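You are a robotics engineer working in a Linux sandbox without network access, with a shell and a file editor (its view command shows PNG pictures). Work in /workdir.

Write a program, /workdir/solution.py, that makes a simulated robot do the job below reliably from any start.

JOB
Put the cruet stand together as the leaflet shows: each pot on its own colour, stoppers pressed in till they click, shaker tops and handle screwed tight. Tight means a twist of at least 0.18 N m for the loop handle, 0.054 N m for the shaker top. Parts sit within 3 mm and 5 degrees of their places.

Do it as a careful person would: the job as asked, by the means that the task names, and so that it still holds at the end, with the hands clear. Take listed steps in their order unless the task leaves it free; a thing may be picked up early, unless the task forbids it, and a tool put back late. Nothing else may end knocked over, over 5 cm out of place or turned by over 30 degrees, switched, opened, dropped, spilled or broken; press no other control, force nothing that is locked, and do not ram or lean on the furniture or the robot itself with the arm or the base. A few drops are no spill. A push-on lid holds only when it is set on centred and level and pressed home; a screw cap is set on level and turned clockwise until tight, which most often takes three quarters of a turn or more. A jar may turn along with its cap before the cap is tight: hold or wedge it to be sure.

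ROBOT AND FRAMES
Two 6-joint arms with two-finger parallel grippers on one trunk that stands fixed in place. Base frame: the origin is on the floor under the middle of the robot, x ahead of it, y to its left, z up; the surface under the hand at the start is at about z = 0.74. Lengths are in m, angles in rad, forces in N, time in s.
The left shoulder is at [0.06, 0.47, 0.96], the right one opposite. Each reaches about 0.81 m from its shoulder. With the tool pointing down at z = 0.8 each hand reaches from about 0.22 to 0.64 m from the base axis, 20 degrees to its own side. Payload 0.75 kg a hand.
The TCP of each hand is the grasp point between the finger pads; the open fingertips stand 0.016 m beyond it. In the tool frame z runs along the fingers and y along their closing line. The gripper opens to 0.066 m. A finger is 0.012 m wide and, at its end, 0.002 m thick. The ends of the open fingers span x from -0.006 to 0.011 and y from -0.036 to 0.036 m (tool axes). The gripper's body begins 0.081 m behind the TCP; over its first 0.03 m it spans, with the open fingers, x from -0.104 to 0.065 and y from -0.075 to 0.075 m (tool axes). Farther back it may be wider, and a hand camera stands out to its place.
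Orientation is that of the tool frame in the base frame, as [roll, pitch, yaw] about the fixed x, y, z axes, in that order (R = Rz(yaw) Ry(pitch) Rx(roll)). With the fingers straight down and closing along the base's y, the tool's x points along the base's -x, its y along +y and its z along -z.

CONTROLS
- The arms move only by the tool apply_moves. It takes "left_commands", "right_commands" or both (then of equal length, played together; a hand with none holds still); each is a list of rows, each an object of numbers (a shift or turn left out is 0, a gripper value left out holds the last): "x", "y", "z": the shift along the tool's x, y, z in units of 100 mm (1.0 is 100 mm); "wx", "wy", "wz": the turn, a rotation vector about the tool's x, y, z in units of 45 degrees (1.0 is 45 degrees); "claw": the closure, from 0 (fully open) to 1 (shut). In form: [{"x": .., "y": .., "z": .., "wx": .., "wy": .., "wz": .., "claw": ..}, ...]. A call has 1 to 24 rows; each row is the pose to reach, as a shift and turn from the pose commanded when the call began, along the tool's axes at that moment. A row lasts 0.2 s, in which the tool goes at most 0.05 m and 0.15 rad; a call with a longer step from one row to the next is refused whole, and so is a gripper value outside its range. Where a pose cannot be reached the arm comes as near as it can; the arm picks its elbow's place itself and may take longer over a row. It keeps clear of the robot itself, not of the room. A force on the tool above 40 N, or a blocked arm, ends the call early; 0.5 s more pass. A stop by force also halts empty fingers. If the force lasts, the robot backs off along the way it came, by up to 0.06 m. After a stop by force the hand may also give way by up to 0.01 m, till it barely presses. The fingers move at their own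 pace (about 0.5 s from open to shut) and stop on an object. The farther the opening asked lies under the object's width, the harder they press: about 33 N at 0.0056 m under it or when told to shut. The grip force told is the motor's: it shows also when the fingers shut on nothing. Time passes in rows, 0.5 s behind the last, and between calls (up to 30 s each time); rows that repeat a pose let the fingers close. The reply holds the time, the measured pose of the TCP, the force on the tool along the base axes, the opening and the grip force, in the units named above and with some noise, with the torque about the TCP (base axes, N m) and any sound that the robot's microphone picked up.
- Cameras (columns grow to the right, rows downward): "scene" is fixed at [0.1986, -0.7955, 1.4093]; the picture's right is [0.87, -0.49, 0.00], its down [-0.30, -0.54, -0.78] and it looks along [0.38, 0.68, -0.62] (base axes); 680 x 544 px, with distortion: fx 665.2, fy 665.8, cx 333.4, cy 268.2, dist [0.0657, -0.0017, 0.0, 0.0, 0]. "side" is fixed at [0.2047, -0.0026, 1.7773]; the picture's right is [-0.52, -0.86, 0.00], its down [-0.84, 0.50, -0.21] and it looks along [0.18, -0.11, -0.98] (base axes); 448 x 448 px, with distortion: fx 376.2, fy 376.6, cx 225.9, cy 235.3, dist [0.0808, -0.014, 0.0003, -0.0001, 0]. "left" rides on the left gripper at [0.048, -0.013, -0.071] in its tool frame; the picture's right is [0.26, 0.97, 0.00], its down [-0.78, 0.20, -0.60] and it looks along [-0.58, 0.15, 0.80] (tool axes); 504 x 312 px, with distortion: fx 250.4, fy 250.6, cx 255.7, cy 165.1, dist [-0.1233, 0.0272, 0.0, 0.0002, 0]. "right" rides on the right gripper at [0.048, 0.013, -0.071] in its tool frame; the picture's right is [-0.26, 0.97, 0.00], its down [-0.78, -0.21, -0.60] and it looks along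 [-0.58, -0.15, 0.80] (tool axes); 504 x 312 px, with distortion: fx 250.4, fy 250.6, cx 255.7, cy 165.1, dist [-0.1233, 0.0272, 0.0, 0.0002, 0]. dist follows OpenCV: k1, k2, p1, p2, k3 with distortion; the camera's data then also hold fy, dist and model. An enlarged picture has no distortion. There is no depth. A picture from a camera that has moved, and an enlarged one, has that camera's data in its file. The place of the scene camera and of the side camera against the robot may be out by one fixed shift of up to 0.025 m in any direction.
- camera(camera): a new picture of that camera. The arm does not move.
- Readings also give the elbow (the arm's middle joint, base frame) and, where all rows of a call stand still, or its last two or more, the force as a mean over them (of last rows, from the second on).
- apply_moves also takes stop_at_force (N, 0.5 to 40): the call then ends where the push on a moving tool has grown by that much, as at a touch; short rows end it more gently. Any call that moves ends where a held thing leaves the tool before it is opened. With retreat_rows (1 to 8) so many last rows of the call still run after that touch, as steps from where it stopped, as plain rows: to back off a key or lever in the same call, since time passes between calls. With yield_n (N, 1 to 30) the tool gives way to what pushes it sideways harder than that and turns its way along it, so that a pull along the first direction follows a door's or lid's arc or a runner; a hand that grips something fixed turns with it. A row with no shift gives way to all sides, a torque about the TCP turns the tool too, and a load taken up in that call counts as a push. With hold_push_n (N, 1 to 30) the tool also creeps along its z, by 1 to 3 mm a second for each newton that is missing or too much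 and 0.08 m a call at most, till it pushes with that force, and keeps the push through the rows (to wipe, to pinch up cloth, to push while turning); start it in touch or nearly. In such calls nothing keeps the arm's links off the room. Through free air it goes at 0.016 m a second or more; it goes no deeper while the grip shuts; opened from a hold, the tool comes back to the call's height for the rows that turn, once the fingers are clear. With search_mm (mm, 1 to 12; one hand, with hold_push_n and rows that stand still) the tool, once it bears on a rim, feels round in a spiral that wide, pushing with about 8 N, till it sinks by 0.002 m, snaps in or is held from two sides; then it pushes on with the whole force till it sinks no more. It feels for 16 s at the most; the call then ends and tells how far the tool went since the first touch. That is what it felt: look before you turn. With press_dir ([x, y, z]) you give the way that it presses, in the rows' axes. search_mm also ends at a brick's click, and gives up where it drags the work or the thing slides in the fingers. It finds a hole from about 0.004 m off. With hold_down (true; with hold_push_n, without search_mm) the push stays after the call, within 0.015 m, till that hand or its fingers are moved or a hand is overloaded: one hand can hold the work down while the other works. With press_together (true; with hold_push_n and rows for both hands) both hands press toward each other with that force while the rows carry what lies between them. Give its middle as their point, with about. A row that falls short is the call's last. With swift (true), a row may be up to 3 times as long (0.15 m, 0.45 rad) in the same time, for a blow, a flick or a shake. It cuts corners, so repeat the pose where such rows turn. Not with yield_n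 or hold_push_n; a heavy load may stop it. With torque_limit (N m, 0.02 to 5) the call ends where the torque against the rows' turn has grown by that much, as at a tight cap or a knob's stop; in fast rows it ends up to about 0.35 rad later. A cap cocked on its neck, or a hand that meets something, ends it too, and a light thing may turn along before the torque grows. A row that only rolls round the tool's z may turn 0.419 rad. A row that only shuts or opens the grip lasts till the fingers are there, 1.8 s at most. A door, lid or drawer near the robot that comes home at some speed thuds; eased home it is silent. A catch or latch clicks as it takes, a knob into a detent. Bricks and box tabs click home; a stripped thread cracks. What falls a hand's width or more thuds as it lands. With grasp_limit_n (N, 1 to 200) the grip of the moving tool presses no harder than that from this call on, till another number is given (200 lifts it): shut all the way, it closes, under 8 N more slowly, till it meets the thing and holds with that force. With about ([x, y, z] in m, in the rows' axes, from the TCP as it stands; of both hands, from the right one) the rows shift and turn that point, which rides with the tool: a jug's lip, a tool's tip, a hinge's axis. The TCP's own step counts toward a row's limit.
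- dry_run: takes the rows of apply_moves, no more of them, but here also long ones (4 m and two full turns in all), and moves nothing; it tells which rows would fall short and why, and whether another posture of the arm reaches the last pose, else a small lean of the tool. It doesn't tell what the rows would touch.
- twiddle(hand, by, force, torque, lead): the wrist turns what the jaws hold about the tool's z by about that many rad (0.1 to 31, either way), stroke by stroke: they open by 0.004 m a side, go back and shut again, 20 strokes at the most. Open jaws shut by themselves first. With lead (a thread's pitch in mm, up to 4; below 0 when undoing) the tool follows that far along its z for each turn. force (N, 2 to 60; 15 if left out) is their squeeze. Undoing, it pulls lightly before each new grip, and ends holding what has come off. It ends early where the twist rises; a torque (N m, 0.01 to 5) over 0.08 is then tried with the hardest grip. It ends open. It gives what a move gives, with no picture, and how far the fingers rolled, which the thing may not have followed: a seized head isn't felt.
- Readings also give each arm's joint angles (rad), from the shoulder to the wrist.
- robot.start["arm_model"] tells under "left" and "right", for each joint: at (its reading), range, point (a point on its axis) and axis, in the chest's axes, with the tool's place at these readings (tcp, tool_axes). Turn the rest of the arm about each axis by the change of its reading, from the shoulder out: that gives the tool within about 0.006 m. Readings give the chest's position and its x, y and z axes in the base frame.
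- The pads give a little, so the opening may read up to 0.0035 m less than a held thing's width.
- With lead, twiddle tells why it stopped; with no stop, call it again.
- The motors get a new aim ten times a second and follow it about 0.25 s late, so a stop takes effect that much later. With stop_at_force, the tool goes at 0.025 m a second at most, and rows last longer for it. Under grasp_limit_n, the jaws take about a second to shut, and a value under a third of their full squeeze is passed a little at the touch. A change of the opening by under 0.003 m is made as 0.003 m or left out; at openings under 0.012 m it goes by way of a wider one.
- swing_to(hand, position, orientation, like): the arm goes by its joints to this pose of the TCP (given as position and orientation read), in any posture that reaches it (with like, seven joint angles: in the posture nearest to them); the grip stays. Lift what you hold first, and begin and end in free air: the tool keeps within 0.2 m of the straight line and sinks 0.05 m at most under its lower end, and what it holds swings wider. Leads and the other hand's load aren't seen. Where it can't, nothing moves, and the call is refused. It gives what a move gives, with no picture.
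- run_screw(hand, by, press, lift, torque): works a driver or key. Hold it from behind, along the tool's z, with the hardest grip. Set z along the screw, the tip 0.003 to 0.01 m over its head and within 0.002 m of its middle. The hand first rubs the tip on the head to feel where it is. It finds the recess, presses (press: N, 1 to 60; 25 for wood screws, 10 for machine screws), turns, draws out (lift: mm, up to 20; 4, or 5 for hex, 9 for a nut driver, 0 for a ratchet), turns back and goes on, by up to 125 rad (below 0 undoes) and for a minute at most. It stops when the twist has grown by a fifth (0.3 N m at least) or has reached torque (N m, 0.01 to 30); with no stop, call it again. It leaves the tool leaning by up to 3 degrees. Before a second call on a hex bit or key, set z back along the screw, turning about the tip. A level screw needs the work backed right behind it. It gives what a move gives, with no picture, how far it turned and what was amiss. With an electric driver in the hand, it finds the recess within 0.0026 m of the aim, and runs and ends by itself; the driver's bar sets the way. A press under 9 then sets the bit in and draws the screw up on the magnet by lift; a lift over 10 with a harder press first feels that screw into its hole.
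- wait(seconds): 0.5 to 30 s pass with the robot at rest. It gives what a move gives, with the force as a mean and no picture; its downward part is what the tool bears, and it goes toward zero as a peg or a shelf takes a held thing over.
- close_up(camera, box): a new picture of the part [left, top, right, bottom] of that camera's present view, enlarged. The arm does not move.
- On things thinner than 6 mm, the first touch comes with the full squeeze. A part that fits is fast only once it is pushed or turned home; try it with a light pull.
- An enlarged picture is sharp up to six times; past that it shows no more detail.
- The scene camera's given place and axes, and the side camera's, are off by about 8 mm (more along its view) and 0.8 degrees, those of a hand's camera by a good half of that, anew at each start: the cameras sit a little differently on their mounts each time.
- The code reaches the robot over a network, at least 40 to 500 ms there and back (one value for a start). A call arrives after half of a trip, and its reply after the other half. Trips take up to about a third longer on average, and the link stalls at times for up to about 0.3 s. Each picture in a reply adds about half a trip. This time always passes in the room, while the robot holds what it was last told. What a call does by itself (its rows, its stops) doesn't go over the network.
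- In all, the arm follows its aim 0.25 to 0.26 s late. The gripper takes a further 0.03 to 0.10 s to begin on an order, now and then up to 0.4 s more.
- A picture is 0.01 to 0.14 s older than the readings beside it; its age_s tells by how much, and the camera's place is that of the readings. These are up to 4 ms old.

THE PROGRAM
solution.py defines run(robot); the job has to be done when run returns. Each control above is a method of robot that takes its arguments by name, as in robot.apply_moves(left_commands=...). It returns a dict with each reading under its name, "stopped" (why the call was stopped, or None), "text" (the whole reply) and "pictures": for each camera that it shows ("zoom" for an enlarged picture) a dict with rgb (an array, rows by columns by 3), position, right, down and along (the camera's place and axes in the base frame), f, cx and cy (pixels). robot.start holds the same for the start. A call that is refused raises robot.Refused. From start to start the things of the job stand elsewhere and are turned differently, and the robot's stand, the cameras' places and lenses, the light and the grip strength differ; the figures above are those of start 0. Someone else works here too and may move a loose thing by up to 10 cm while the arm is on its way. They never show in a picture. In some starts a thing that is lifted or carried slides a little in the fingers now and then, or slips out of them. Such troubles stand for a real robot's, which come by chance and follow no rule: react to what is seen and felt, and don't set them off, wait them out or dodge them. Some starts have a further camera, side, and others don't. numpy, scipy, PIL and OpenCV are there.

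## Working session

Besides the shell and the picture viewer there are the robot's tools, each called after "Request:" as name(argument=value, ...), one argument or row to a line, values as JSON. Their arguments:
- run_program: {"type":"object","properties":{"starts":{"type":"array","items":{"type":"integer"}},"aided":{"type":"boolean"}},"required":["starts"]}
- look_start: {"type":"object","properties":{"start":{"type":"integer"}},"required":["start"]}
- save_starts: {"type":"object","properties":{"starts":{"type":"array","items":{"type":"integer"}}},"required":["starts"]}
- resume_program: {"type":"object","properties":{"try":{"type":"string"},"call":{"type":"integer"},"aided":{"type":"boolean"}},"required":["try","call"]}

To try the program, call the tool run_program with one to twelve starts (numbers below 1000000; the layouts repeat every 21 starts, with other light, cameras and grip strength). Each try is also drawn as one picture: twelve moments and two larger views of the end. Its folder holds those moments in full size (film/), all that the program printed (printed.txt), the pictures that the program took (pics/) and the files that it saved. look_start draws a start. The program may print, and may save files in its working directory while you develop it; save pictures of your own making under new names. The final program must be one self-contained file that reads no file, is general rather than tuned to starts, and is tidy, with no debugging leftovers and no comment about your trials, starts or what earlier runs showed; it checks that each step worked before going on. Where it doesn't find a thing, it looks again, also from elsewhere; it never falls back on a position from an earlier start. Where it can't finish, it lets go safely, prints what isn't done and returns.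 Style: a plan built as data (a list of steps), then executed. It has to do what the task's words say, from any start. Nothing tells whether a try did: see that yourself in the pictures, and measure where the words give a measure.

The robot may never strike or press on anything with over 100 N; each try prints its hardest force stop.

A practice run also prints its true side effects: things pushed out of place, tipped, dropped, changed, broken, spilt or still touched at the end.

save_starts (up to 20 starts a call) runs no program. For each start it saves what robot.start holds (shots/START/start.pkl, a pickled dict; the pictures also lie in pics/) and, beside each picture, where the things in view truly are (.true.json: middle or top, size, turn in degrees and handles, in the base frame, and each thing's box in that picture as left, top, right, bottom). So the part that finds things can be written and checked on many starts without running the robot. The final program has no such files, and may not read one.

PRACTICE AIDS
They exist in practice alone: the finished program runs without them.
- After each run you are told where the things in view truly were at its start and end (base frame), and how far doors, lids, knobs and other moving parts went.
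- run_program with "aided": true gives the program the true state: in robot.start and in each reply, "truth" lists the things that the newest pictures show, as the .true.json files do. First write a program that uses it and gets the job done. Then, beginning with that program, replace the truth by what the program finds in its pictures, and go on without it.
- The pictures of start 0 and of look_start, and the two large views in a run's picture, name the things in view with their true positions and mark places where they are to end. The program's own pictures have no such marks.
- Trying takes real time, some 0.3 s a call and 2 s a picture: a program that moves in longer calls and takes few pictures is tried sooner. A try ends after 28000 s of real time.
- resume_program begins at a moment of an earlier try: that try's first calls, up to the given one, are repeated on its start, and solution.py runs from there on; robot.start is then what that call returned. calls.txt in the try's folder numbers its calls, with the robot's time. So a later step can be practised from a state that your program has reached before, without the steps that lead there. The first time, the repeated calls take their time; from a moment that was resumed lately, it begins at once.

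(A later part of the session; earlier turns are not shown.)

```bash
cd /workdir && cat src/a_math.py src/b_arm.py
```

```text
import copy
import functools

import cv2
import numpy as np
from scipy import ndimage
from scipy.spatial import ConvexHull
from scipy.spatial.transform import Rotation

MM = 0.001
DEG = np.pi / 180
TABLE = 0.74
EX, EY, EZ = np.eye(3)


class Trouble(Exception):
    """A step did not work out; the text says what was seen or felt."""


class Lost(Trouble):
    def __init__(self, thing):
        super().__init__('the %s is not where it was expected' % thing.name)
        self.thing = thing


# ------------------------------------------------------------------ geometry

def unit(v):
    v = np.asarray(v, float)
    return v / (np.linalg.norm(v, axis=-1, keepdims=True) + 1e-12)


def wrap(angle):
    return (angle + np.pi) % (2 * np.pi) - np.pi


def pose(shift=(0, 0, 0), turn=(0, 0, 0)):
    """4 x 4 transform(s) from shift(s) and rotation vector(s)."""
    shift, turn = np.broadcast_arrays(np.asarray(shift, float), np.asarray(turn, float))
    T = np.zeros(shift.shape[:-1] + (4, 4))
    T[..., :3, :3] = Rotation.from_rotvec(np.array(turn).reshape(-1, 3)).as_matrix().reshape(T[..., :3, :3].shape)
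    T[..., :3, 3] = shift
    T[..., 3, 3] = 1
    return T


def spin(axis, angle):
    return pose(turn=np.asarray(angle, float)[..., None] * axis)


def nudge(six):
    return pose(six[..., :3], six[..., 3:])


def gap_between(A, B):
    """Shift and rotation vector that lead from A to B, in A's axes."""
    D = np.linalg.inv(A) @ B
    turn = Rotation.from_matrix(D[..., :3, :3].reshape(-1, 3, 3)).as_rotvec()
    return np.concatenate([D[..., :3, 3], turn.reshape(D.shape[:-2] + (3,))], -1)


def carry(T, points):
    return points @ np.swapaxes(T[..., :3, :3], -1, -2) + T[..., None, :3, 3]


def raised(T, height):
    return pose(np.asarray(height, float)[..., None] * EZ) @ T


def heading(v):
    return np.arctan2(v[..., 1], v[..., 0])


def lean(T):
    return np.arccos(np.clip(T[..., 2, 2], -1, 1))


def leeway(T, frame, shifts, turns):
    """Covariance of a nudge of T, from spreads along (mm) and about (degrees) the axes of frame."""
    effect = gap_between(T, frame @ nudge(np.eye(6) * 1e-4) @ np.linalg.inv(frame) @ T) / 1e-4
    spread = np.r_[np.broadcast_to(shifts, 3) * MM, np.broadcast_to(turns, 3) * DEG]
    return effect.T * spread ** 2 @ effect


def tool_pose(point, azimuth, tilt=0.0, roll=0.0):
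    """Fingers down, swung by tilt toward azimuth; with no roll the camera is on the trailing side."""
    return pose(point) @ spin(EZ, azimuth) @ spin(EY, np.pi - np.asarray(tilt)) @ spin(EZ, roll)


# ---------------------------------------------------------------- kinematics

SHOULDER = {'left': np.array([0.06, 0.47, 0.96]), 'right': np.array([0.06, -0.47, 0.96])}
JOINT_SIGN = {'left': np.array([-1, 1, 1, -1, 1, -1]), 'right': np.ones(6)}
UPPER_ARM, ELBOW_CRANK, FOREARM, HAND = 0.30585, 0.19595, 0.3, 0.1997
JOINT_LOW = np.array([-2.0, -1.6, 0.2, -2.8, -1.7, -2.82])
JOINT_HIGH = np.array([2.0, 1.17, 2.55, 2.8, 2.05, 2.82])


def forward(shoulder, q):
    """Tool pose, and each joint's axis and a point on it."""
    q = np.asarray(q, float)
    waist = pose(shoulder, q[..., :1] * EZ)
    upper = waist @ spin(EY, q[..., 1] + ELBOW_CRANK)
    elbow = upper @ pose(UPPER_ARM * EZ, (q[..., 2:3] - ELBOW_CRANK) * EY)
    forearm = elbow @ pose(FOREARM * EZ, q[..., 3:4] * EZ)
    wrist = forearm @ spin(EY, q[..., 4])
    tool = wrist @ pose(HAND * EZ, q[..., 5:] * EZ)
    links = (waist, 2), (upper, 1), (elbow, 1), (forearm, 2), (wrist, 1), (tool, 2)
    return tool, np.stack([T[..., :3, k] for T, k in links], -2), np.stack([T[..., :3, 3] for T, _ in links], -2)


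def refine(shoulder, q, T):
    """Rounded joint readings, sharpened by the tool pose T that was read with them."""
    tool, axes, points = forward(shoulder, q)
    J = np.hstack([np.cross(axes, tool[:3, 3] - points), axes])
    miss = (gap_between(tool, T).reshape(2, 3) @ tool[:3, :3].T).ravel()
    weighted = J * np.repeat([100, 3], 3)
    return q + np.linalg.solve(weighted @ J.T + 0.5 * np.eye(6), weighted @ miss)


def inverse(shoulder, T):
    """Joint angles with the elbow up and the wrist bent forward; the elbow reads 0 where T is too far."""
    w = T[..., :3, 3] - HAND * T[..., :3, 2] - shoulder
    cosine = ((w * w).sum(-1) - UPPER_ARM ** 2 - FOREARM ** 2) / (2 * UPPER_ARM * FOREARM)
    bend = np.arccos(np.clip(cosine, -1, 1))
    waist = heading(w)
    upper = (np.arctan2(np.hypot(w[..., 0], w[..., 1]), w[..., 2])
             - np.arctan2(FOREARM * np.sin(bend), UPPER_ARM + FOREARM * np.cos(bend)))
    M = spin(EY, -upper - bend) @ spin(EZ, -waist) @ T
    return np.stack([waist, upper - ELBOW_CRANK, np.where(cosine < 1, bend + ELBOW_CRANK, 0),
                     np.arctan2(M[..., 1, 2], M[..., 0, 2]), np.arccos(np.clip(M[..., 2, 2], -1, 1)),
                     np.arctan2(M[..., 2, 1], -M[..., 2, 0])], -1)
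from a_math import *


GIVE = np.array([0.3, 0.19, 0.28, 0.4, 0.4, 0]) * DEG


def camera_frame(picture):
    axes = np.stack([picture['right'], picture['down'], picture['along']], 1)
    return pose(picture['position'], Rotation.from_matrix(axes).as_rotvec())


class Arm:
    """One arm, driven in true joint angles, with its sag and joint play taken out of the commands."""

    def __init__(self, robot, side):
        self.robot, self.side = robot, side
        self.errors = np.zeros(15)
        self.slack, self.trim = np.zeros(6), np.zeros(6)
        self.read(robot.start)
        self.first_picture = robot.start['pictures'][side]
        self.told_mount = np.linalg.inv(forward(SHOULDER[side], self.reading)[0]) @ camera_frame(self.first_picture)
        self.load, self.hold, self.sent = None, np.eye(4), self.reading

    def read(self, reply):
        side = self.side
        T = pose(reply[side + '_position'], Rotation.from_euler('xyz', reply[side + '_orientation']).as_rotvec())
        self.reading = refine(SHOULDER[side], np.delete(reply[side + '_joint angles'], 2) * JOINT_SIGN[side], T)
        self.gap = reply[side + '_finger_gap']
        self.force = np.array(reply[side + '_force'])
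        self.reply = reply

    @property
    def offset(self):
        return self.errors[:6]

    @property
    def shoulder(self):
        return SHOULDER[self.side] + self.errors[6:9]

    @property
    def mount(self):
        return self.told_mount @ nudge(self.errors[9:])

    @property
    def q(self):
        return self.reading + self.offset

    @property
    def tool(self):
        return self.place(self.q)

    def place(self, q):
        return forward(self.shoulder, q)[0]

    def solve(self, T):
        return inverse(self.shoulder, T)

    def aim(self, q, slack):
        """The command under which the joints come to rest at the reading q."""
        wrist, tip = np.linalg.norm(forward(np.zeros(3), q)[2][4:, :2], axis=1)
        droop = 2.16 * wrist + 0.8 * tip - 0.28
        sag = np.array([0, droop, 0.58, 0, 1.5 * (tip - wrist), 0])
        play = np.array([0.27, 0.18 + 0.48 * droop, 0.46, 0.14, 0.1, 0.22])
        return q + (play * slack - sag) * DEG

    def call(self, name, **arguments):
        reply = getattr(self.robot, name)(**arguments)
        self.read(reply)
        return reply

    def follow(self, path, step=0.04, claw=None, rest=0, pressed=False, slack=None, **options):
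        """Go through these joint angles; returns why the robot stopped early, if it did.

        A pressed arm is held back by something, so its command is not where its readings suggest."""
        q, fixed, slack, legs = self.sent if pressed else self.reading, slack is not None, self.slack, []
        last = first = self.aim(q, slack)
        for goal in np.reshape(path, (-1, 6)) - self.offset:
            slack = slack if fixed else np.where(np.abs(goal - q) > 0.04 * DEG, np.sign(goal - q), slack)
            line = self.place(np.linspace(q, goal, 9))
            pace = np.linalg.norm(gap_between(line[:-1], line[1:]).reshape(-1, 2, 3), axis=2).max(0) * 8
            for between in np.linspace(q, goal, int(max(pace[0] / step, pace[1] / 0.135)) + 2)[1:]:
                command = self.aim(between, slack)
                hop = np.linalg.norm(gap_between(*self.place([last, command])).reshape(2, 3), axis=1)
                legs += [(c, slack) for c in np.linspace(last, command, int(max(hop / (0.049, 0.148))) + 2)[1:]]
                last = command
            q = goal
        legs, self.sent = legs + legs[-1:] * rest, q
        while legs:
            batch, legs = legs[:24], legs[24:]
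            moves = gap_between(self.place(first), self.place([c for c, _ in batch]))
            first, self.slack = batch[-1]
            stopped = self.rows(moves, claw, **options)
            if stopped:
                return stopped
        return None

    def rows(self, moves, claw=None, **options):
        scaled = np.reshape(moves, (-1, 6)) / np.repeat([0.1, np.pi / 4], 3)
        rows = [dict(zip(('x', 'y', 'z', 'wx', 'wy', 'wz'), map(float, row))) for row in scaled]
        if claw is not None:
            rows = [dict(row, claw=float(claw)) for row in rows]
        return self.call('apply_moves', **{self.side + '_commands': rows}, **options)['stopped']

    def line(self, goal, step=0.02, **options):
        """Straight to this pose of the tool."""
        start = self.place(self.sent + self.offset) if options.get('pressed') else self.tool
        way = gap_between(start, goal)
        count = int(max(np.linalg.norm(way[:3]) / step, np.linalg.norm(way[3:]) / 0.12)) + 1
        path = self.solve(start @ nudge(np.linspace(0, 1, count + 1)[1:, None] * way))
        return self.follow(np.unwrap(np.vstack([self.q, path]), axis=0)[1:], step * 1.2, **options)

    def settle(self, goal, point=(0, 0, 0), within=0.7 * MM, tries=4):
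        """Bring a point that rides with the tool to where it would be with the tool at goal."""
        point = np.append(point, 1)
        for _ in range(tries):
            now = self.tool
            miss = ((goal - now) @ point)[:3]
            if np.linalg.norm(gap_between(now, goal)[3:]) > 1.2 * DEG:
                self.line(goal)
            elif np.linalg.norm(miss * (1, 1, 0.5)) > within:
                _, axes, points = forward(self.shoulder, self.q)
                J = np.cross(axes[:3], (now @ point)[:3] - points[:3]).T
                change = np.linalg.solve(J.T @ J + 2e-4 * np.eye(3), J.T @ miss)
                self.follow(self.q + np.append(change, np.zeros(3)))
            else:
                break
        return ((goal - self.tool) @ point)[:3]

    def press(self, goal, newtons):
        """Bear straight down with about this force, keeping the tool over goal and turned like it."""
        now = self.tool
        level = self.q + wrap(self.solve(raised(goal, now[2, 3] - goal[2, 3])) - self.q)
        _, axes, points = forward(self.shoulder, self.q)
        torque = np.cross(axes, now[:3, 3] - points) @ (-newtons * EZ)
        self.trim += 0.6 * (level - self.q)
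        return self.follow(level + GIVE * torque + self.trim, 0.006, pressed=True, slack=self.slack)

    def relax(self):
        """Stop pressing: bring the command back to where the arm is."""
        self.rows(gap_between(self.place(self.aim(self.sent, self.slack)), self.place(self.aim(self.reading, 0))))
        self.sent, self.slack, self.trim = self.reading, np.zeros(6), np.zeros(6)

    def jaws(self, gap, **options):
        self.rows(np.zeros(6), np.clip(1 - gap / 0.066, 0, 1), **options)
```

```bash
cd /workdir && cat src/c_shape.py src/d_view.py
```

```text
from b_arm import *


# -------------------------------------------------------------------- shapes

class Shape:
    """Turned pieces, each a profile of (radius, height) in mm that runs from the foot outward and up.

    A piece is (profile, frame, creases): creases lists the corners that show as a line."""

    def __init__(self, *pieces, lines=(), solids=(), step=1.6):
        self.shiny = False
        rows, cones = [], []
        for profile, frame, creases in pieces:
            profile = np.array(profile, float)
            run = np.diff(profile, axis=0)
            normal = unit(run[:, ::-1] * (1, -1))
            closed = np.allclose(profile[0], profile[-1])
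            for i, ((r, z), (dr, dz)) in enumerate(zip(profile, run)):
                cones.append(np.r_[frame[:3, 3], frame[:3, 2], np.array([r, z, dr, dz]) * MM])
                convex = run[i - 1, 0] * dz - run[i - 1, 1] * dr > 0
                if r > 0 and (i or closed) and (convex or i in creases):
                    a = np.linspace(0, 2 * np.pi, int(2 * np.pi * r / step) + 6, endpoint=False)
                    rows.append(self.edge(frame, a, (r, z), None, normal[i - 1], normal[i], 0, i in creases))
                if normal[i, 0] > 0.05:
                    count = int(round(np.hypot(dr, dz) / step))
                    for t in (np.arange(count) + 0.5) / max(count, 1):
                        rows.append(self.edge(frame, np.arange(48) * np.pi / 24, profile[i] + t * run[i],
                                              unit(run[i]), normal[i], normal[i], np.pi / 48, False))
        for a, b in np.array(lines, float).reshape(-1, 2, 3):
            points = np.linspace(a, b, int(np.linalg.norm(b - a) / step) + 2)[1:-1] * MM
            rows.append(np.hstack([points, np.tile(np.r_[unit(b - a), EZ, EZ, 2], (len(points), 1))]))
        rows = np.vstack(rows)
        self.points, self.tangents, self.faces = rows[:, :3], rows[:, 3:6], rows[:, 6:12].reshape(-1, 2, 3)
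        self.crease, self.ruled = rows[:, 12] > 0, rows[:, 12] > 1
        self.levels = (self.faces * self.points[:, None]).sum(2)
        self.cones = np.array(cones)
        self.middle = EZ * (self.points[:, 2].min() + self.points[:, 2].max()) / 2
        self.radius = np.linalg.norm(self.points - self.middle, axis=1).max()
        walls = self.cones[self.cones[:, 9] > 1.1 * MM]
        self.solids = np.vstack([walls, np.reshape(solids, (-1, 10))])
        self.skin = self.points[np.unique(np.round(self.points / (self.radius / 6)), axis=0, return_index=True)[1]]

    @staticmethod
    def edge(frame, a, at, along, before, after, half, crease):
        def swept(v, angle):
            return np.stack([v[0] * np.cos(angle), v[0] * np.sin(angle), v[1] + 0 * angle], 1) @ frame[:3, :3].T
        tangent = swept((1, 0), a + np.pi / 2) if along is None else swept(along, a)
        return np.hstack([swept(at, a) * MM + frame[:3, 3], tangent, swept(before, a - half),
                          swept(after, a + half), np.full((len(a), 1), crease)])

    def outline(self, eye, up):
        """Points and tangents of the edges that show from eye, in the shape's own frame."""
        facing = self.faces @ eye - self.levels
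        front = facing > 0
        marked = (front[:, 0] != front[:, 1]) | (self.crease & front.any(1))
        if self.shiny:
            # Where polished metal mirrors the table it hardly shows; what shows is the part that mirrors the room.
            bright = front & (2 * facing * (self.faces @ up) > ((eye - self.points) @ up)[:, None])
            marked = (bright[:, 0] != bright[:, 1]) | self.ruled
        pick = np.flatnonzero(marked)
        pick = pick[np.arange(len(pick)) * 0.618034 % 1 * len(pick) < 600]
        pick = pick[~self.hides(eye, self.points[pick] + 0.15 * MM * unit(self.faces[pick].sum(1)))]
        return self.points[pick], self.tangents[pick]

    def rests(self):
        """The poses in which the shape can stay put on the table, with its middle over the origin."""
        section = (self.points - self.middle)[:, ::2]
        hull, poses = section[ConvexHull(section).vertices], []
        for a, b in zip(hull, np.roll(hull, 1, 0)):
            along = unit(b - a)
            down = unit(a - (a @ along) * along)
            if down[0] > -1e-3 and a @ along < -2 * MM and b @ along > 2 * MM:
                poses.append(pose((0, 0, a @ down), EY * np.arctan2(down[0], -down[1])) @ pose(-self.middle))
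        return sorted(poses, key=lean)

    def polished(self):
        twin = copy.copy(self)
        twin.shiny = True
        return twin

    def hides(self, eye, points):
        length = np.linalg.norm(points - eye, axis=1)[:, None]
        ray = (points - eye) / length
        start, axis = eye - self.cones[:, :3], self.cones[:, 3:6]
        r0, z0, dr, dz = self.cones[:, 6:].T
        height, climb = (start * axis).sum(1), ray @ axis.T
        u0, u1 = r0 * dz + dr * (height - z0), dr * climb
        rr, rd, dd = (start ** 2).sum(1) - height ** 2, ray @ start.T - height * climb, 1 - climb ** 2
        a, b, c = dz ** 2 * dd - u1 ** 2, dz ** 2 * rd - u0 * u1, dz ** 2 * rr - u0 ** 2
        flat = np.abs(dz) < 1e-9
        square = np.where(flat, 0, b * b - a * c)
        hit = np.zeros(len(points), bool)
        for sign in (1, -1):
            t = (sign * np.sqrt(np.abs(square)) - b) / np.where(np.abs(a) < 1e-20, 1e-20, a)
            r, z = np.sqrt(np.abs(rr + 2 * t * rd + t * t * dd)) - r0, height + t * climb - z0
            share = (r * dr + z * dz) / (dr * dr + dz * dz)
            hit |= ((square >= 0) & (t > 0) & (t < length - 0.5 * MM) & (np.abs(share - 0.5) <= 0.5)
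                    & (np.abs(r * dz - z * dr) < 1e-8)).any(1)
        return hit


def piece(profile, creases=(), at=(0, 0, 0), turn=(0, 0, 0)):
    return profile, pose(np.array(at) * MM, turn), creases


def rod(start, end, radius):
    way = np.subtract(end, start)
    return np.r_[np.array(start) * MM, unit(way), radius * MM, 0, 0, np.linalg.norm(way) * MM]


def around(index, radius=56.0):
    return radius * np.cos(index * np.pi / 3), radius * np.sin(index * np.pi / 3), 0


def finger_skin():
    """Points on a finger, in the tool frame and counted from its pad."""
    sections = np.array([(-75, -27, 36, 9, 35), (-57, -27, 39, 8, 32), (-48, -25, 30, 8, 29), (-34, -20, 24.5, 6, 22),
                         (-8, -10.5, 15, 4, 11), (16, -4, 7.5, 1.5, 2.5)])
    points = []
    for z in np.r_[-75:-8:9, -8:17:4]:
        back, front, inner, outer = (np.interp(z, sections[:, 0], column) for column in sections.T[1:])
        across = np.interp((0, 0.1, 0.3, 0.55, 0.8, 0.98, 1), (0, 1), (back, front))
        points += [(x, y, z) for x, y in zip(across, np.r_[inner, outer * np.array([0.7, 1, 1, 1, 0.75]), 1.5])]
    return np.array(points) * MM


FINGER_SKIN = finger_skin()
WELLS = ('brown', 'green', 'white', 'yellow', 'black', 'red')
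WELL_RADIUS = (22.2, 22.2, 19.2, 19.2, 19.2, 22.2)
DIM = dict(
    base=dict(R=86, h=11.2, c=1.5, rp=4, H=73.6, dr=0, w=1.3, zf=13.3, hr=2),
    gallery=dict(dr=0.1, w=2.6, h=7, ci=1, co=.5, rh=10.2, hh=4.7, hc=1, ch=1, sw=2.2, sh=5),
    collar=dict(r=10, c=.6, h=4.55, hc=2),
    cruet=dict(r=21, c=1.1, z1=66.5, z2=92.5, rn=10.35, cn=1.1, h=6.75, hc=1.5),
    shaker=dict(r=18, c=1.1, z1=50.9, z2=52.5, rs=16.5, rn=14, cn=.5, h=11, hc=1, H=60.6),
    crock=dict(r=18, c=1.4, cn=.7, h=14.6, hc=1.2),
    liner=dict(r=14, c=1.1, z1=41.5, rf=17.8, cn=.7, h=10.9, hc=1.5),
    lid=dict(rs=10, z1=6.3, r=18, z2=8.5, z3=10.8, rk0=5.4, z4=13.8, rk=6.9, z5=22.7, rt=3.2),
    top=dict(r=17.9, z1=10.5, r2=15.3, z2=16.7, r3=10),
    stopper=dict(rp=6.3, c=1.5, z1=12, z2=15, rf=10.5, rw=8, cf=.7, rh=10, z3=20, z4=31, rt=6.5),
    handle=dict(rf=12, c=.7, z1=5, r1=8.5, r2=6, z2=95, rt=4.5, R=21.5, zc=117),
    rest=dict(L=100, W=26, h=10, x0=-78, x1=-26, x2=25, x3=76, rs=10.5, ri=6.7, hs=20, rp=3.7, hp=32),
)


def build(k, d):
    g = type('g', (), d)
    if k == 'base':
        return Shape(piece([(0, 0), (g.R, 0), (g.R, g.h - g.c), (g.R - g.c, g.h), (0, g.h)]),
                     piece([(g.rp, g.h), (g.rp, g.H - 1), (g.rp - 1, g.H), (0, g.H)]),
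                     *[piece([(r + g.dr + g.w, g.zf + g.hr), (r + g.dr, g.zf), (0, g.zf)], (1,), around(i)) for i, r in enumerate(WELL_RADIUS)], step=2.5)
    if k == 'gallery':
        return Shape(piece([(0, 0), (g.rh, 0), (g.rh, 20 - g.ch), (g.rh - g.ch, 20), (g.hh + g.hc, 20), (g.hh, 20 - g.hc), (g.hh, 2)], (5,)),
                     *[piece([(r, 0), (r + g.w, 0), (r + g.w, g.h - g.co), (r + g.w - g.co, g.h), (r + g.ci, g.h), (r, g.h - g.ci), (r, 0)], (), around(i)) for i, r in enumerate(np.array(WELL_RADIUS) + g.dr)], step=2.5,
                     lines=[carry(spin(EZ, i * np.pi / 3), np.array([(10, y, g.sh), (53 - r, y, g.sh)])) for i, r in enumerate(WELL_RADIUS) for y in (-g.sw, g.sw)],
                     solids=[rod((0, 0, 2.5), np.add(around(i, 36), (0, 0, 2.5)), 2.5) for i in range(6)])
    if k == 'collar':
        return Shape(piece([(0, 0), (g.r - g.c, 0), (g.r, g.c), (g.r, 30 - g.c), (g.r - g.c, 30), (g.h + g.hc, 30), (g.h, 30 - g.hc), (g.h, 2)], (3, 6)), step=1.2)
    if k == 'cruet':
        return Shape(piece([(0, 0), (g.r - g.c, 0), (g.r, g.c), (g.r, g.z1), (g.rn, g.z2), (g.rn, 108 - g.cn), (g.rn - g.cn, 108), (g.h + g.hc, 108), (g.h, 108 - g.hc), (g.h, 80)], (8,)))
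    if k == 'shaker':
        return Shape(piece([(0, 0), (g.r - g.c, 0), (g.r, g.c), (g.r, g.z1), (g.rs, g.z2), (g.rn, g.z2), (g.rn, g.H - g.cn), (g.rn - g.cn, g.H), (g.h + g.hc, g.H), (g.h, g.H - g.hc), (g.h, 30)], (9,)))
    if k == 'crock':
        return Shape(piece([(0, 0), (g.r - g.c, 0), (g.r, g.c), (g.r, 52 - g.cn), (g.r - g.cn, 52), (g.h + g.hc, 52), (g.h, 52 - g.hc), (g.h, 4)], (6,)))
    if k == 'liner':
        return Shape(piece([(0, 0), (g.r - g.c, 0), (g.r, g.c), (g.r, g.z1), (g.rf, g.z1), (g.rf, 51 - g.cn), (g.rf - g.cn, 51), (g.h + g.hc, 51), (g.h, 51 - g.hc), (g.h, 4)], (8,)))
    if k == 'lid':
        return Shape(piece([(0, 0), (g.rs, 0), (g.rs, g.z1), (g.r, g.z1), (g.r, g.z2), (g.rk0, g.z3), (g.rk, g.z4), (g.rk, g.z5), (g.rt, 27), (0, 27)]), step=1.2)
    if k == 'top':
        return Shape(piece([(0, 0), (g.r, 0), (g.r, g.z1), (g.r2, g.z2), (g.r3, 20), (0, 20)], (4,)), step=1.2)
    if k == 'stopper':
        return Shape(piece([(0, 0), (g.rp - g.c, 0), (g.rp, g.c), (g.rp, g.z1), (g.rf - g.cf, g.z1), (g.rf, g.z1 + g.cf), (g.rf, g.z2 - g.cf), (g.rf - g.cf, g.z2), (g.rw, g.z2), (g.rh, g.z3), (g.rh, g.z4), (g.rt, 35), (0, 35)]), step=1)
    if k == 'handle':
        a = np.arange(21) * np.pi / 10
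        return Shape(piece([(0, 0), (g.rf - g.c, 0), (g.rf, g.c), (g.rf, g.z1 - g.c), (g.rf - g.c, g.z1), (g.r1, g.z1), (g.r2, g.z2), (0, g.z2)]),
                     piece(np.stack([g.R + g.rt * np.cos(a), g.rt * np.sin(a)], 1).round(9), (), (0, 0, g.zc), EY * np.pi / 2))
    if k == 'rest':
        c = [(g.L, g.W, g.h), (-g.L, g.W, g.h), (-g.L, -g.W, g.h), (g.L, -g.W, g.h)]
        return Shape(*[piece([(g.rs, g.h), (g.rs, g.hs), (g.ri, g.hs), (g.ri, g.h)], (1, 2), (x, 0, 0)) for x in (g.x1, g.x2, g.x3)],
                     piece([(g.rp, g.h), (g.rp, g.hp), (0, g.hp)], (), (g.x0, 0, 0)), lines=[(c[i - 1], c[i]) for i in range(4)], step=2.5,
                     solids=[rod((-g.L, y, g.h - 4.5), (g.L, y, g.h - 4.5), 5.5) for y in np.linspace(4.5 - g.W, g.W - 4.5, 6)])


import json, os
if os.path.exists('/workdir/dev/DIM.json'):
    for k, v in json.load(open('/workdir/dev/DIM.json')).items():
        DIM[k].update({a: b for a, b in v.items() if a in DIM[k]})
SHAPES = {k: build(k, d) for k, d in DIM.items()}
from c_shape import *


# -------------------------------------------------------------------- vision

class View:
    """A hand camera's picture, with the joint readings and finger gap it was taken at."""

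    def __init__(self, picture, arm, reading=None):
        self.arm, self.gap = arm, arm.gap
        self.rgb = picture['rgb']
        self.size = np.array(self.rgb.shape[1::-1])
        self.focal = np.array([picture['f'], picture.get('fy', picture['f'])])
        self.centre = np.array([picture['cx'], picture['cy']])
        self.bend = np.array(picture.get('dist', (0, 0))[:2])
        told = camera_frame(picture) @ np.linalg.inv(arm.told_mount)
        self.reading = refine(SHOULDER[arm.side], arm.reading, told) if reading is None else reading
        self.refresh()

    def refresh(self):
        self.tool = self.arm.place(self.reading + self.arm.offset)
        self.frame = self.tool @ self.arm.mount
        self.eye = self.frame[:3, 3]
        self.blind = np.zeros(self.size[::-1], np.uint8)
        for sign in (1, -1):
            corners = carry(self.tool, (FINGER_SKIN + (0, self.gap / 2, 0)) * (1, sign, 1))
            rings = self.project(corners).astype(np.int32).reshape(-1, 7, 2)[2:]
            for hull in map(cv2.convexHull, np.hstack([rings[:-1], rings[1:]])):
                cv2.fillConvexPoly(self.blind, hull, 1)
                cv2.polylines(self.blind, [hull], True, 1, int(self.focal[0] * 0.026))
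        return self

    def project(self, points):
        q = (points - self.eye) @ self.frame[:3, :3]
        flat = q[..., :2] / np.maximum(q[..., 2:], 0.2 * np.abs(q[..., :2]).sum(-1, keepdims=True) + 1e-6)
        r2 = np.minimum((flat ** 2).sum(-1, keepdims=True), 2)
        return flat * (1 + self.bend[0] * r2 + self.bend[1] * r2 ** 2) * self.focal + self.centre

    def pixel(self, point):
        """The length that a pixel spans at this point."""
        return max((point - self.eye) @ self.frame[:3, 2], 0.02) / self.focal[0]

    def clear(self, uv, border=3):
        """Which pixels lie in the picture and off the fingers."""
        cell = np.clip(uv, 0, self.size - 1).astype(int)
        inside = ((uv >= border) & (uv < self.size - 1 - border)).all(-1)
        return inside & (self.blind[cell[..., 1], cell[..., 0]] == 0)

    def tones(self, shiny):
        """The picture with colour stressed over brightness; for polished metal, hardly anything but colour."""
        if shiny:
            mix = np.array([(-260, 350, -90), (-50, -50, 100), (3, 3, 3)], np.float32)
            return cv2.transform(np.log(cv2.GaussianBlur(self.rgb.astype(np.float32), (0, 0), 0.6) + 20), mix)
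        return cv2.transform(self.rgb.astype(np.float32), 2 * np.eye(3) - 1.4 / 3)

    def unhidden(self, points, others):
        free = np.ones(len(points), bool)
        for shape, T in others:
            rays, middle = unit(points - self.eye), carry(T, shape.middle[None])[0] - self.eye
            near = np.flatnonzero(free & (middle @ middle - (rays @ middle) ** 2 < shape.radius ** 2))
            if len(near):
                back = np.linalg.inv(T)
                free[near] = ~shape.hides(carry(back, self.eye[None])[0], carry(back, points[near]))
        return free

    def outline(self, shape, T, others=()):
        points, tangents = shape.outline((self.eye - T[:3, 3]) @ T[:3, :3], T[2, :3])
        free = self.unhidden(carry(T, points), others)
        return points[free], tangents[free]

    def trace(self, T, points, tangents):
        """Pixels and edge normals of an outline."""
        uv = self.project(carry(T, points))
        return uv, unit(self.project(carry(T, points + 0.1 * MM * tangents)) - uv)[:, ::-1] * (1, -1)

    def motion(self, T, points):
        """How the points' pixels move with the six freedoms of T."""
        moved = carry(T @ nudge(np.eye(6) * 1e-5), points)
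        return np.moveaxis(self.project(moved) - self.project(carry(T, points)), 0, -1) / 1e-5


def sample(image, uv):
    return cv2.remap(image, uv.astype(np.float32), None, cv2.INTER_LINEAR, borderMode=cv2.BORDER_REPLICATE)


def edge_field(image):
    """Each pixel's edge direction as a doubled angle, of length near 1 on a clear edge."""
    smooth = cv2.GaussianBlur(image.astype(np.float32), (0, 0), 0.8)
    gx, gy = cv2.Sobel(smooth, -1, 1, 0, scale=1 / 8), cv2.Sobel(smooth, -1, 0, 1, scale=1 / 8)
    xx, yy, xy = (cv2.transform(a * b, np.ones((1, 3))) for a, b in ((gx, gx), (gy, gy), (gx, gy)))
    return np.dstack([xx - yy, 2 * xy]) / (xx + yy + 40)[..., None]


def slide(view, shape, poses, doubt, reach, others=()):
    """Shift each pose's outline over the picture by up to reach; returns (score, pose), best first."""
    middle = carry(poses[0], shape.middle[None])
    pixel = view.pixel(middle[0])
    scale = min(1, pixel / max(0.6 * MM, shape.radius / 60))
    size, shift = int(shape.radius / pixel * scale * 1.35) + 4, int(reach / pixel * scale) + 1
    origin = view.project(middle)[0]
    line = np.arange(-size - shift, size + shift + 1) / scale
    grid = np.dstack(np.meshgrid(line, line)) + origin
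    patch = sample(cv2.GaussianBlur(view.tones(shape.shiny), (0, 0), 0.45 / scale), grid)
    clear = view.clear(grid).astype(np.float32)
    field = cv2.GaussianBlur(edge_field(patch) * clear[..., None], (0, 0), 0.8)
    lever = np.hstack([np.eye(3), np.cross(np.eye(3), shape.middle).T])
    play = poses[0][:3, :3] @ lever @ doubt @ lever.T @ poses[0][:3, :3].T
    J = (view.project(middle + 1e-5 * np.eye(3)) - origin).T / 1e-5
    lift = play @ J.T @ np.linalg.inv(J @ play @ J.T + 1e-3 * np.eye(2))
    found = []
    for T in poses:
        points, tangents = view.outline(shape, T, others)
        if len(points) < 12:
            continue
        uv, normal = view.trace(T, points, tangents)
        col, row = np.clip(np.round((uv - origin) * scale).astype(int) + size, 0, 2 * size).T
        stencil, angle = np.zeros((2 * size + 1, 2 * size + 1, 3), np.float32), 2 * heading(normal)
        np.add.at(stencil, (row, col), np.stack([np.cos(angle), np.sin(angle), 1 + 0 * angle], 1))
        shown = cv2.matchTemplate(clear, stencil[..., 2].copy(), cv2.TM_CCORR)
        score = cv2.matchTemplate(field, stencil[..., :2].copy(), cv2.TM_CCORR) / (0.7 * shown + 0.3 * len(uv))
        _, best, _, where = cv2.minMaxLoc(score)
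        want = view.project(carry(T, shape.middle[None]))[0] + (np.array(where) - shift) / scale
        for _ in range(3):
            T = pose(lift @ (want - view.project(carry(T, shape.middle[None]))[0])) @ T
        found.append((best, T))
    return sorted(found, key=lambda entry: -entry[0])


def nearest_edges(image, uv, normal, reach, blur):
    """Distance along each normal to the most likely edge, and how clear that edge is (0 to 1)."""
    pace = blur / 2
    t = np.arange(-int(reach / pace) - 6, int(reach / pace) + 7) * pace
    tangent = normal[:, ::-1] * (1, -1)
    across = uv[:, None] + normal[:, None] * t[:, None]
    left, middle, right = (sample(image, across + tangent[:, None] * k * blur) for k in (-1.5, 0, 1.5))
    slope = ndimage.gaussian_filter1d((left + middle + right) / 3, 1.6, axis=1, order=1) * 2
    askew = np.linalg.norm(ndimage.gaussian_filter1d(right - left, 1.6, axis=1), axis=2) / 3
    strength = np.linalg.norm(slope, axis=2)
    inner = strength[:, 1:-1]
    peak = (inner > strength[:, :-2]) & (inner >= strength[:, 2:]) & (np.abs(t[1:-1]) <= reach)
    clarity = inner ** 2 / (inner ** 2 + 2 * askew[:, 1:-1] ** 2 + 12)
    merit = peak * clarity * inner ** 0.4 * np.exp(-(t[1:-1] / reach) ** 2)
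    rows, best = np.arange(len(uv)), merit.argmax(1)
    a, b, c = (strength[rows, best + k] for k in range(3))
    offset = t[best + 1] + pace * np.clip(0.5 * (a - c) / np.minimum(a - 2 * b + c, -1e-6), -0.5, 0.5)
    return offset, (peak * clarity)[rows, best]


class Fit:
    """A shape's pose drawn onto the edges of a picture, held near a prior with the given covariance."""

    def __init__(self, view, shape, T, doubt, others=(), prior=None, reach=2.5 * MM):
        prior, image, firmness = T if prior is None else prior, view.tones(shape.shiny), np.linalg.inv(doubt)
        pixel = view.pixel(carry(T, shape.middle[None])[0])
        blur, finest = max(1, 0.22 * MM / pixel), max(2.2, 0.55 * MM / pixel)
        self.view, self.pose, self.support, self.share, self.weight = view, T, 0, 0, np.zeros((6, 6))
        for turn, span in enumerate(np.geomspace(max(reach / pixel, finest), finest, 6)):
            if turn % 3 == 0:
                points, tangents = view.outline(shape, T)
                free = view.unhidden(carry(T, points), others)
            uv, normal = view.trace(T, points, tangents)
            use = free & view.clear(uv)
            if use.sum() < 12:
                return
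            offset, clarity = nearest_edges(image, uv[use], normal[use], span, blur)
            J = np.einsum('nij,ni->nj', view.motion(T, points[use]), normal[use])
            noise = (span / 3) ** 2 * max(1, use.sum() / 40)
            change, drift = np.zeros(6), gap_between(prior, T)
            for _ in range(4):
                weight = clarity / (1 + ((offset - J @ change) / (0.45 * span)) ** 2) ** 2 / noise
                normal_matrix, pull = J.T * weight @ J, J.T * weight @ offset
                change = np.linalg.solve(normal_matrix + firmness, pull - firmness @ drift)
            T = T @ nudge(change)
        self.pose, self.weight, self.pull = T, normal_matrix, pull - normal_matrix @ change
        self.share = use.mean()
        self.support = np.mean(clarity * np.exp(-((offset - J @ change) / (0.7 * finest)) ** 2))
        self.detail = points[use], uv[use], normal[use], offset - J @ change, weight * noise, J


# --------------------------------------------------------------- calibration

class Spot:
    """Where a thing lies, for as long as it is not moved."""

    def __init__(self, T, spread):
        self.pose, self.prior, self.spread = T, T, np.array(spread, float)
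        self.doubt = np.diag(self.spread ** 2)


class Rig:
    """Joint offsets, camera mounts and all spots, solved together from every fit so far."""

    def __init__(self, arms):
        self.arms, self.sights = arms, []
        # Errors that turn the hand leave the TCP nearly in place, so some of them go together.
        ties = np.eye(15)
        ties[0, 3], ties[6, [1, 2, 4]], ties[7, 3], ties[8, [1, 2]] = 0.315, (-0.18, -0.35, -0.2), 0.04, -0.26
        spread = np.r_[np.array([0.15, 0.3, 0.4, 3.5, 2.5, 3.5]) * DEG, np.array([1.3, 1.7, 1.4, 4, 4, 7]) * MM,
                       [0.35 * DEG] * 3]
        self.prior = np.kron(np.eye(2), ties.T / spread ** 2 @ ties)
        self.doubt = np.linalg.inv(self.prior)

    def add(self, spot, fit):
        view = fit.view
        floor = np.repeat([0.15 * MM + 0.0006 * np.linalg.norm(fit.pose[:3, 3] - view.eye), 0.15 * DEG], 3)
        soften = np.linalg.inv(np.eye(6) + fit.weight * floor ** 2)
        weight = soften @ fit.weight
        shift = np.linalg.solve(fit.weight + np.diag(np.repeat([0.02, 0.3], 3) ** -2.), fit.pull)
        self.sights.append((spot, view.arm.side, view.reading, np.linalg.inv(view.frame) @ fit.pose, weight, shift))

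    def solve(self, rounds=2):
        spots = list({id(sight[0]): sight[0] for sight in self.sights}.values())
        index = np.array([spots.index(sight[0]) for sight in self.sights])
        sides, readings, seen, weights, shifts = (np.array([sight[k] for sight in self.sights]) for k in range(1, 6))
        poses, priors = np.array([s.pose for s in spots]), np.array([s.prior for s in spots])
        firmness = np.array([s.spread for s in spots]) ** -2.
        for _ in range(rounds):
            J, miss = np.zeros((len(index), 6, 30)), np.zeros((len(index), 6))
            for k, arm in enumerate(self.arms):
                own = np.flatnonzero(sides == arm.side)
                if len(own):
                    tool, axes, points = forward(arm.shoulder, readings[own] + arm.offset)
                    camera, T = tool @ arm.mount, poses[index[own]]
                    lens = np.swapaxes(camera[:, :3, :3], 1, 2)
                    turn = np.concatenate([axes, 0 * lens, 0 * lens, lens], 1)
                    pivot = np.concatenate([points, np.repeat(camera[:, None, :3, 3], 9, 1)], 1)
                    move = np.cross(turn, T[:, None, :3, 3] - pivot)
                    move[:, 6:9], move[:, 9:12] = np.eye(3), lens
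                    twist = np.concatenate([move @ T[:, :3, :3], turn @ T[:, :3, :3]], 2)
                    J[own, :, 15 * k:15 * k + 15] = -np.swapaxes(twist, 1, 2)
                    miss[own] = gap_between(camera @ seen[own], T) - shifts[own]
            errors, drift = np.concatenate([arm.errors for arm in self.arms]), gap_between(priors, poses)
            trust = np.ones(len(index))
            for _ in range(5):
                W = weights * trust[:, None, None]
                WJ, Wm = W @ J, np.einsum('nij,nj->ni', W, miss)
                own, link, pull = firmness[:, :, None] * np.eye(6), np.zeros((len(spots), 6, 30)), firmness * drift
                for total, terms in ((own, W), (link, WJ), (pull, Wm)):
                    np.add.at(total, index, terms)
                own = np.linalg.inv(own)
                through = (own @ link).reshape(-1, 30)
                self.doubt = np.linalg.inv(J.reshape(-1, 30).T @ WJ.reshape(-1, 30) + self.prior
                                           - link.reshape(-1, 30).T @ through)
                change = -self.doubt @ (J.reshape(-1, 30).T @ Wm.ravel() + self.prior @ errors
                                        - through.T @ pull.ravel())
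                moves = -np.einsum('nij,nj->ni', own, pull + link @ change)
                left = miss + J @ change + moves[index]
                self.misfit = np.einsum('ni,nij,nj->n', left, weights, left)
                trust = 1 / (1 + self.misfit / 10)
            poses = poses @ nudge(moves)
            for arm, part in zip(self.arms, change.reshape(2, -1)):
                arm.errors += part
        for spot, T, doubt in zip(spots, poses, own):
            spot.pose, spot.doubt = T, doubt
```

```bash
cd /workdir && cat src/e_plan.py src/f_bench.py
```

```text
from d_view import *


# ------------------------------------------------------------------ planning

class Thing:
    """A part of the kit or of its surroundings; pose is None while it is not known where it is."""

    def __init__(self, name, kind, colour):
        self.name, self.kind, self.colour, self.shape = name, kind, colour, SHAPES[kind]
        self.pose = None
        self.fitted = False
        self.host = self.guide = self.socket = self.entry = None

    @property
    def seat(self):
        """Where the thing belongs on its host."""
        return self.host.pose @ pose(self.socket)

    @property
    def mouth(self):
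        """Where the thing is when, on its way down, it first meets its guide."""
        return raised(self.guide.pose @ pose(self.socket * (1, 1, 0)), self.entry + self.seat[2, 3] - self.guide.pose[2, 3])

    @property
    def middle(self):
        return carry(self.pose, self.shape.middle[None])[0]


def block(xs, ys, zs):
    return np.stack(np.meshgrid(xs, ys, zs), -1).reshape(-1, 3) * MM


BODY_SKIN = np.vstack([block((-19, 19), np.linspace(-75, 75, 9), (-76, -110)),
                       block((0,), np.linspace(-66, 66, 8), (-76,)),
                       block((38, 62), (-22, 0, 22), (-68, -100)),
                       block((-104, -83, -62, -41), (-24, 0, 24), (-81,)),
                       block((-104,), (-24, 24), (-105, -130)),
                       block((-40, 40), (-40, 40), (-135, -170, -210))])
TRUNK = rod((0, 0, 0), (0, 0, 1500), 150)


def hand_skin(gap):
    """Points on the gripper, and the distance that each is to keep."""
    finger = FINGER_SKIN + (0, gap / 2, 0)
    points = np.vstack([finger, finger * (1, -1, 1), BODY_SKIN])
    return points, np.interp(points[:, 2], (-0.1, -0.06, 0.01), (0.008, 0.002, 0))


def solids_of(shape, T):
    return np.hstack([carry(T, shape.solids[:, :3]), shape.solids[:, 3:6] @ T[:3, :3].T, shape.solids[:, 6:]])


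def room(points, keep, solids, horizon=0.04):
    """For each set of points (sets x points x 3), how far it stays from the solids, up to horizon."""
    flat = points.reshape(-1, 3)
    free = np.full(len(flat), horizon)
    for start, axis, (r0, z0, dr, dz) in zip(solids[:, :3], solids[:, 3:6], solids[:, 6:]):
        middle, extent = start + axis * (z0 + dz / 2), np.abs(axis) * dz / 2 + max(r0, r0 + dr) + horizon
        near = np.flatnonzero(np.abs(flat[:, 0] - middle[0]) < extent[0])
        near = near[(np.abs(flat[near, 1:] - middle[1:]) < extent[1:]).all(1)]
        if len(near):
            away = flat[near] - middle
            z = away @ axis
            side = np.sqrt(np.abs((away * away).sum(1) - z * z)) - r0 - dr * np.clip(z / dz + 0.5, 0, 1)
            end = np.abs(z) - dz / 2
            distance = np.where((side > 0) & (end > 0), np.hypot(side, end), np.maximum(side, end))
            free[near] = np.minimum(free[near], distance)
    return (free.reshape(points.shape[:-1]) - keep).min(-1)


def ease(q):
    """How far the joints are from their limits, from a stretched elbow and from a straight wrist."""
    limits = np.minimum(q - JOINT_LOW, JOINT_HIGH - q).min(-1)
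    return np.minimum(limits, np.minimum(q[..., 2] - 0.6, q[..., 4] - 0.3))


def burden(arm, tools, gap, solids, rise=0.03):
    """Cost of standing at each of these tool poses; infinite where the arm cannot or the hand would touch."""
    q = arm.solve(tools)
    margin = np.minimum(ease(q), ease(arm.solve(raised(tools, rise))))
    cost = np.full(margin.shape, np.inf)
    able = margin > 0
    skin, keep = hand_skin(gap)
    points = carry(tools[able], skin)
    clearance = room(points, keep, solids, 0.025)
    over_table = (points[..., 2] - 2 * keep).min(-1) - TABLE
    cost[able] = np.where((clearance > 0) & (over_table > 0.8 * MM),
                          1.5 * np.exp(-margin[able] / 0.15) + 3 * np.exp(-np.abs(clearance) / 0.003)
                          + 0.05 * q[able][..., 3] ** 2 + 0.02 * q[able][..., 5] ** 2, np.inf)
    return cost


def route(arm, goal, solids, load=np.zeros((0, 3))):
    """Joint angles that lead from where the arm is to goal, up, over and down again."""
    skin, keep = hand_skin(arm.gap)
    skin, keep = np.vstack([skin, load]), np.r_[keep, np.zeros(len(load))]

    def clearance(q):
        points = carry(arm.place(q), skin)
        return np.minimum(room(points, keep, solids), points[..., 2].min(-1) - TABLE)

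    def ladder(q):
        rungs = [q]
        for above in arm.solve(raised(arm.place(q), np.arange(1, 6) * 0.028)):
            if ease(above) < -0.05 or np.abs(above - rungs[-1]).max() > 0.5:
                break
            rungs.append(above)
        return rungs + [rungs[-1] - (0, 0.1 * k, 0, 0, 0, 0) for k in range(1, 8)]

    up, down = ladder(arm.q), ladder(goal)
    for i, j in sorted(np.ndindex(len(up), len(down)), key=lambda pair: sum(pair) + 0.2 * abs(pair[0] - pair[1])):
        ends = clearance(np.array([up[i], down[j]]))
        skin_travel = np.linalg.norm(np.diff(carry(arm.place([up[i], down[j]]), skin), axis=0), axis=2).max()
        length = max(skin_travel, 0.15 * np.abs(up[i] - down[j]).max())
        share = np.linspace(0, 1, int(length / 0.012) + 3)
        wanted = np.minimum(0.022, np.minimum(min(ends[0], 0.022) + 0.5 * length * share,
                                              min(ends[1], 0.022) + 0.5 * length * (1 - share)) - 2 * MM)
        if ends.min() > 0 and (clearance(up[i] + share[:, None] * (down[j] - up[i])) > wanted).all():
            return np.array(up[1:i + 1] + down[j::-1])
    raise Trouble('there is no free way for the %s arm' % arm.side)
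from e_plan import *

KIT = (('base', 'base', 'metal'), ('collar', 'collar', 'metal'), ('gallery', 'gallery', 'metal'),
       ('oil cruet', 'cruet', 'green'), ('vinegar cruet', 'cruet', 'brown'), ('sauce cruet', 'cruet', 'red'),
       ('oil stopper', 'stopper', 'green'), ('vinegar stopper', 'stopper', 'brown'),
       ('sauce stopper', 'stopper', 'red'), ('salt shaker', 'shaker', 'white'), ('pepper shaker', 'shaker', 'black'),
       ('first top', 'top', 'metal'), ('second top', 'top', 'metal'), ('crock', 'crock', 'yellow'),
       ('liner', 'liner', 'blue'), ('lid', 'lid', 'yellow'), ('handle', 'handle', 'metal'), ('rest', 'rest', 'wood'))
PARKED = (0.25, -15, 1.08, 0, 0)


def station(arm, distance, azimuth, height, tilt, roll):
    """Joint angles for a tool pose given around the shoulder, in degrees and mirrored for the left arm."""
    mirror = 1 if arm.side == 'right' else -1
    azimuth = mirror * azimuth * DEG
    point = SHOULDER[arm.side] * (1, 1, 0) + (distance * np.cos(azimuth), distance * np.sin(azimuth), height)
    return arm.solve(tool_pose(point, azimuth, tilt * DEG, mirror * roll * DEG))


class Bench:
    """The arms, what is known of the things on the table, and the ways to look at them."""

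    def __init__(self, robot):
        self.robot = robot
        self.arms = [Arm(robot, side) for side in SHOULDER]
        self.rig = Rig(self.arms)
        self.things = {name: Thing(name, kind, colour) for name, kind, colour in KIT}
        self.base = self.things['base']
        self.obstacles = [TRUNK]
        self.dice = np.random.default_rng(0)

    def standing(self, *skip):
        held = [arm.load for arm in self.arms]
        return [t for t in self.things.values() if t.pose is not None and t not in skip and t not in held]

    def solids(self, *skip):
        return np.vstack(self.obstacles + [solids_of(t.shape, t.pose) for t in self.standing(*skip)])

    def others(self, arm, *skip):
        shown = [(t.shape, t.pose) for t in self.standing(*skip)]
        return shown + ([(arm.load.shape, arm.tool @ arm.hold)] if arm.load and arm.load not in skip else [])

    def go(self, arm, goal, **options):
        load = carry(arm.hold, arm.load.shape.skin) if arm.load else np.zeros((0, 3))
        stopped = arm.follow(route(arm, goal, self.solids(), load), **options)
        if stopped:
            raise Trouble('the %s arm was stopped on its way: %s' % (arm.side, stopped))

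    def park(self, arm):
        goal = station(arm, *PARKED)
        if np.abs(goal - arm.q).max() > 0.15:
            self.go(arm, goal)

    def make_way(self, arm):
        for other in self.arms:
            if other is not arm:
                self.park(other)

    def photo(self, arm, points, border=0.0):
        """An enlarged picture that takes in these points."""
        arm.call('wait', seconds=0.5)
        lens = View(arm.first_picture, arm, arm.reading)
        uv, pad = lens.project(points), border / lens.pixel(points.mean(0)) + 3
        low, high = np.clip(uv.min(0) - pad, 0, lens.size), np.clip(uv.max(0) + pad, 0, lens.size)
        half = np.maximum((high - low) / 2, 24)
        middle = np.clip((low + high) / 2, half, lens.size - half)
        box = np.round(np.r_[middle - half, middle + half]).astype(int).tolist()
        return View(self.robot.close_up(camera=arm.side, box=box)['pictures']['zoom'], arm)

    def viewpoints(self, arm, point, distance, count=1500):
        """Joint angles from which the camera has the point in free sight, and what each costs."""
        draw = self.dice.uniform
        tools = tool_pose(np.zeros((count, 3)), heading(point - arm.shoulder) + draw(-1.3, 1.3, count),
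                          draw(0, 1, count) ** 2, draw(-np.pi, np.pi, count))
        sight = arm.mount[:3, :3] @ unit((0, -0.26, 1))
        aim = arm.mount[:3, 3] + sight * draw(0.9, 1.15, (count, 1)) * distance
        tools[:, :3, 3] = point - np.einsum('nij,nj->ni', tools[:, :3, :3], aim)
        tools = tools[(tools[:, :3, :3] @ sight)[:, 2] < -0.55]
        cost = burden(arm, raised(tools, -0.02), arm.gap + 0.02, self.solids(), 0.02)
        return arm.solve(tools[np.isfinite(cost)]), cost[np.isfinite(cost)]
```

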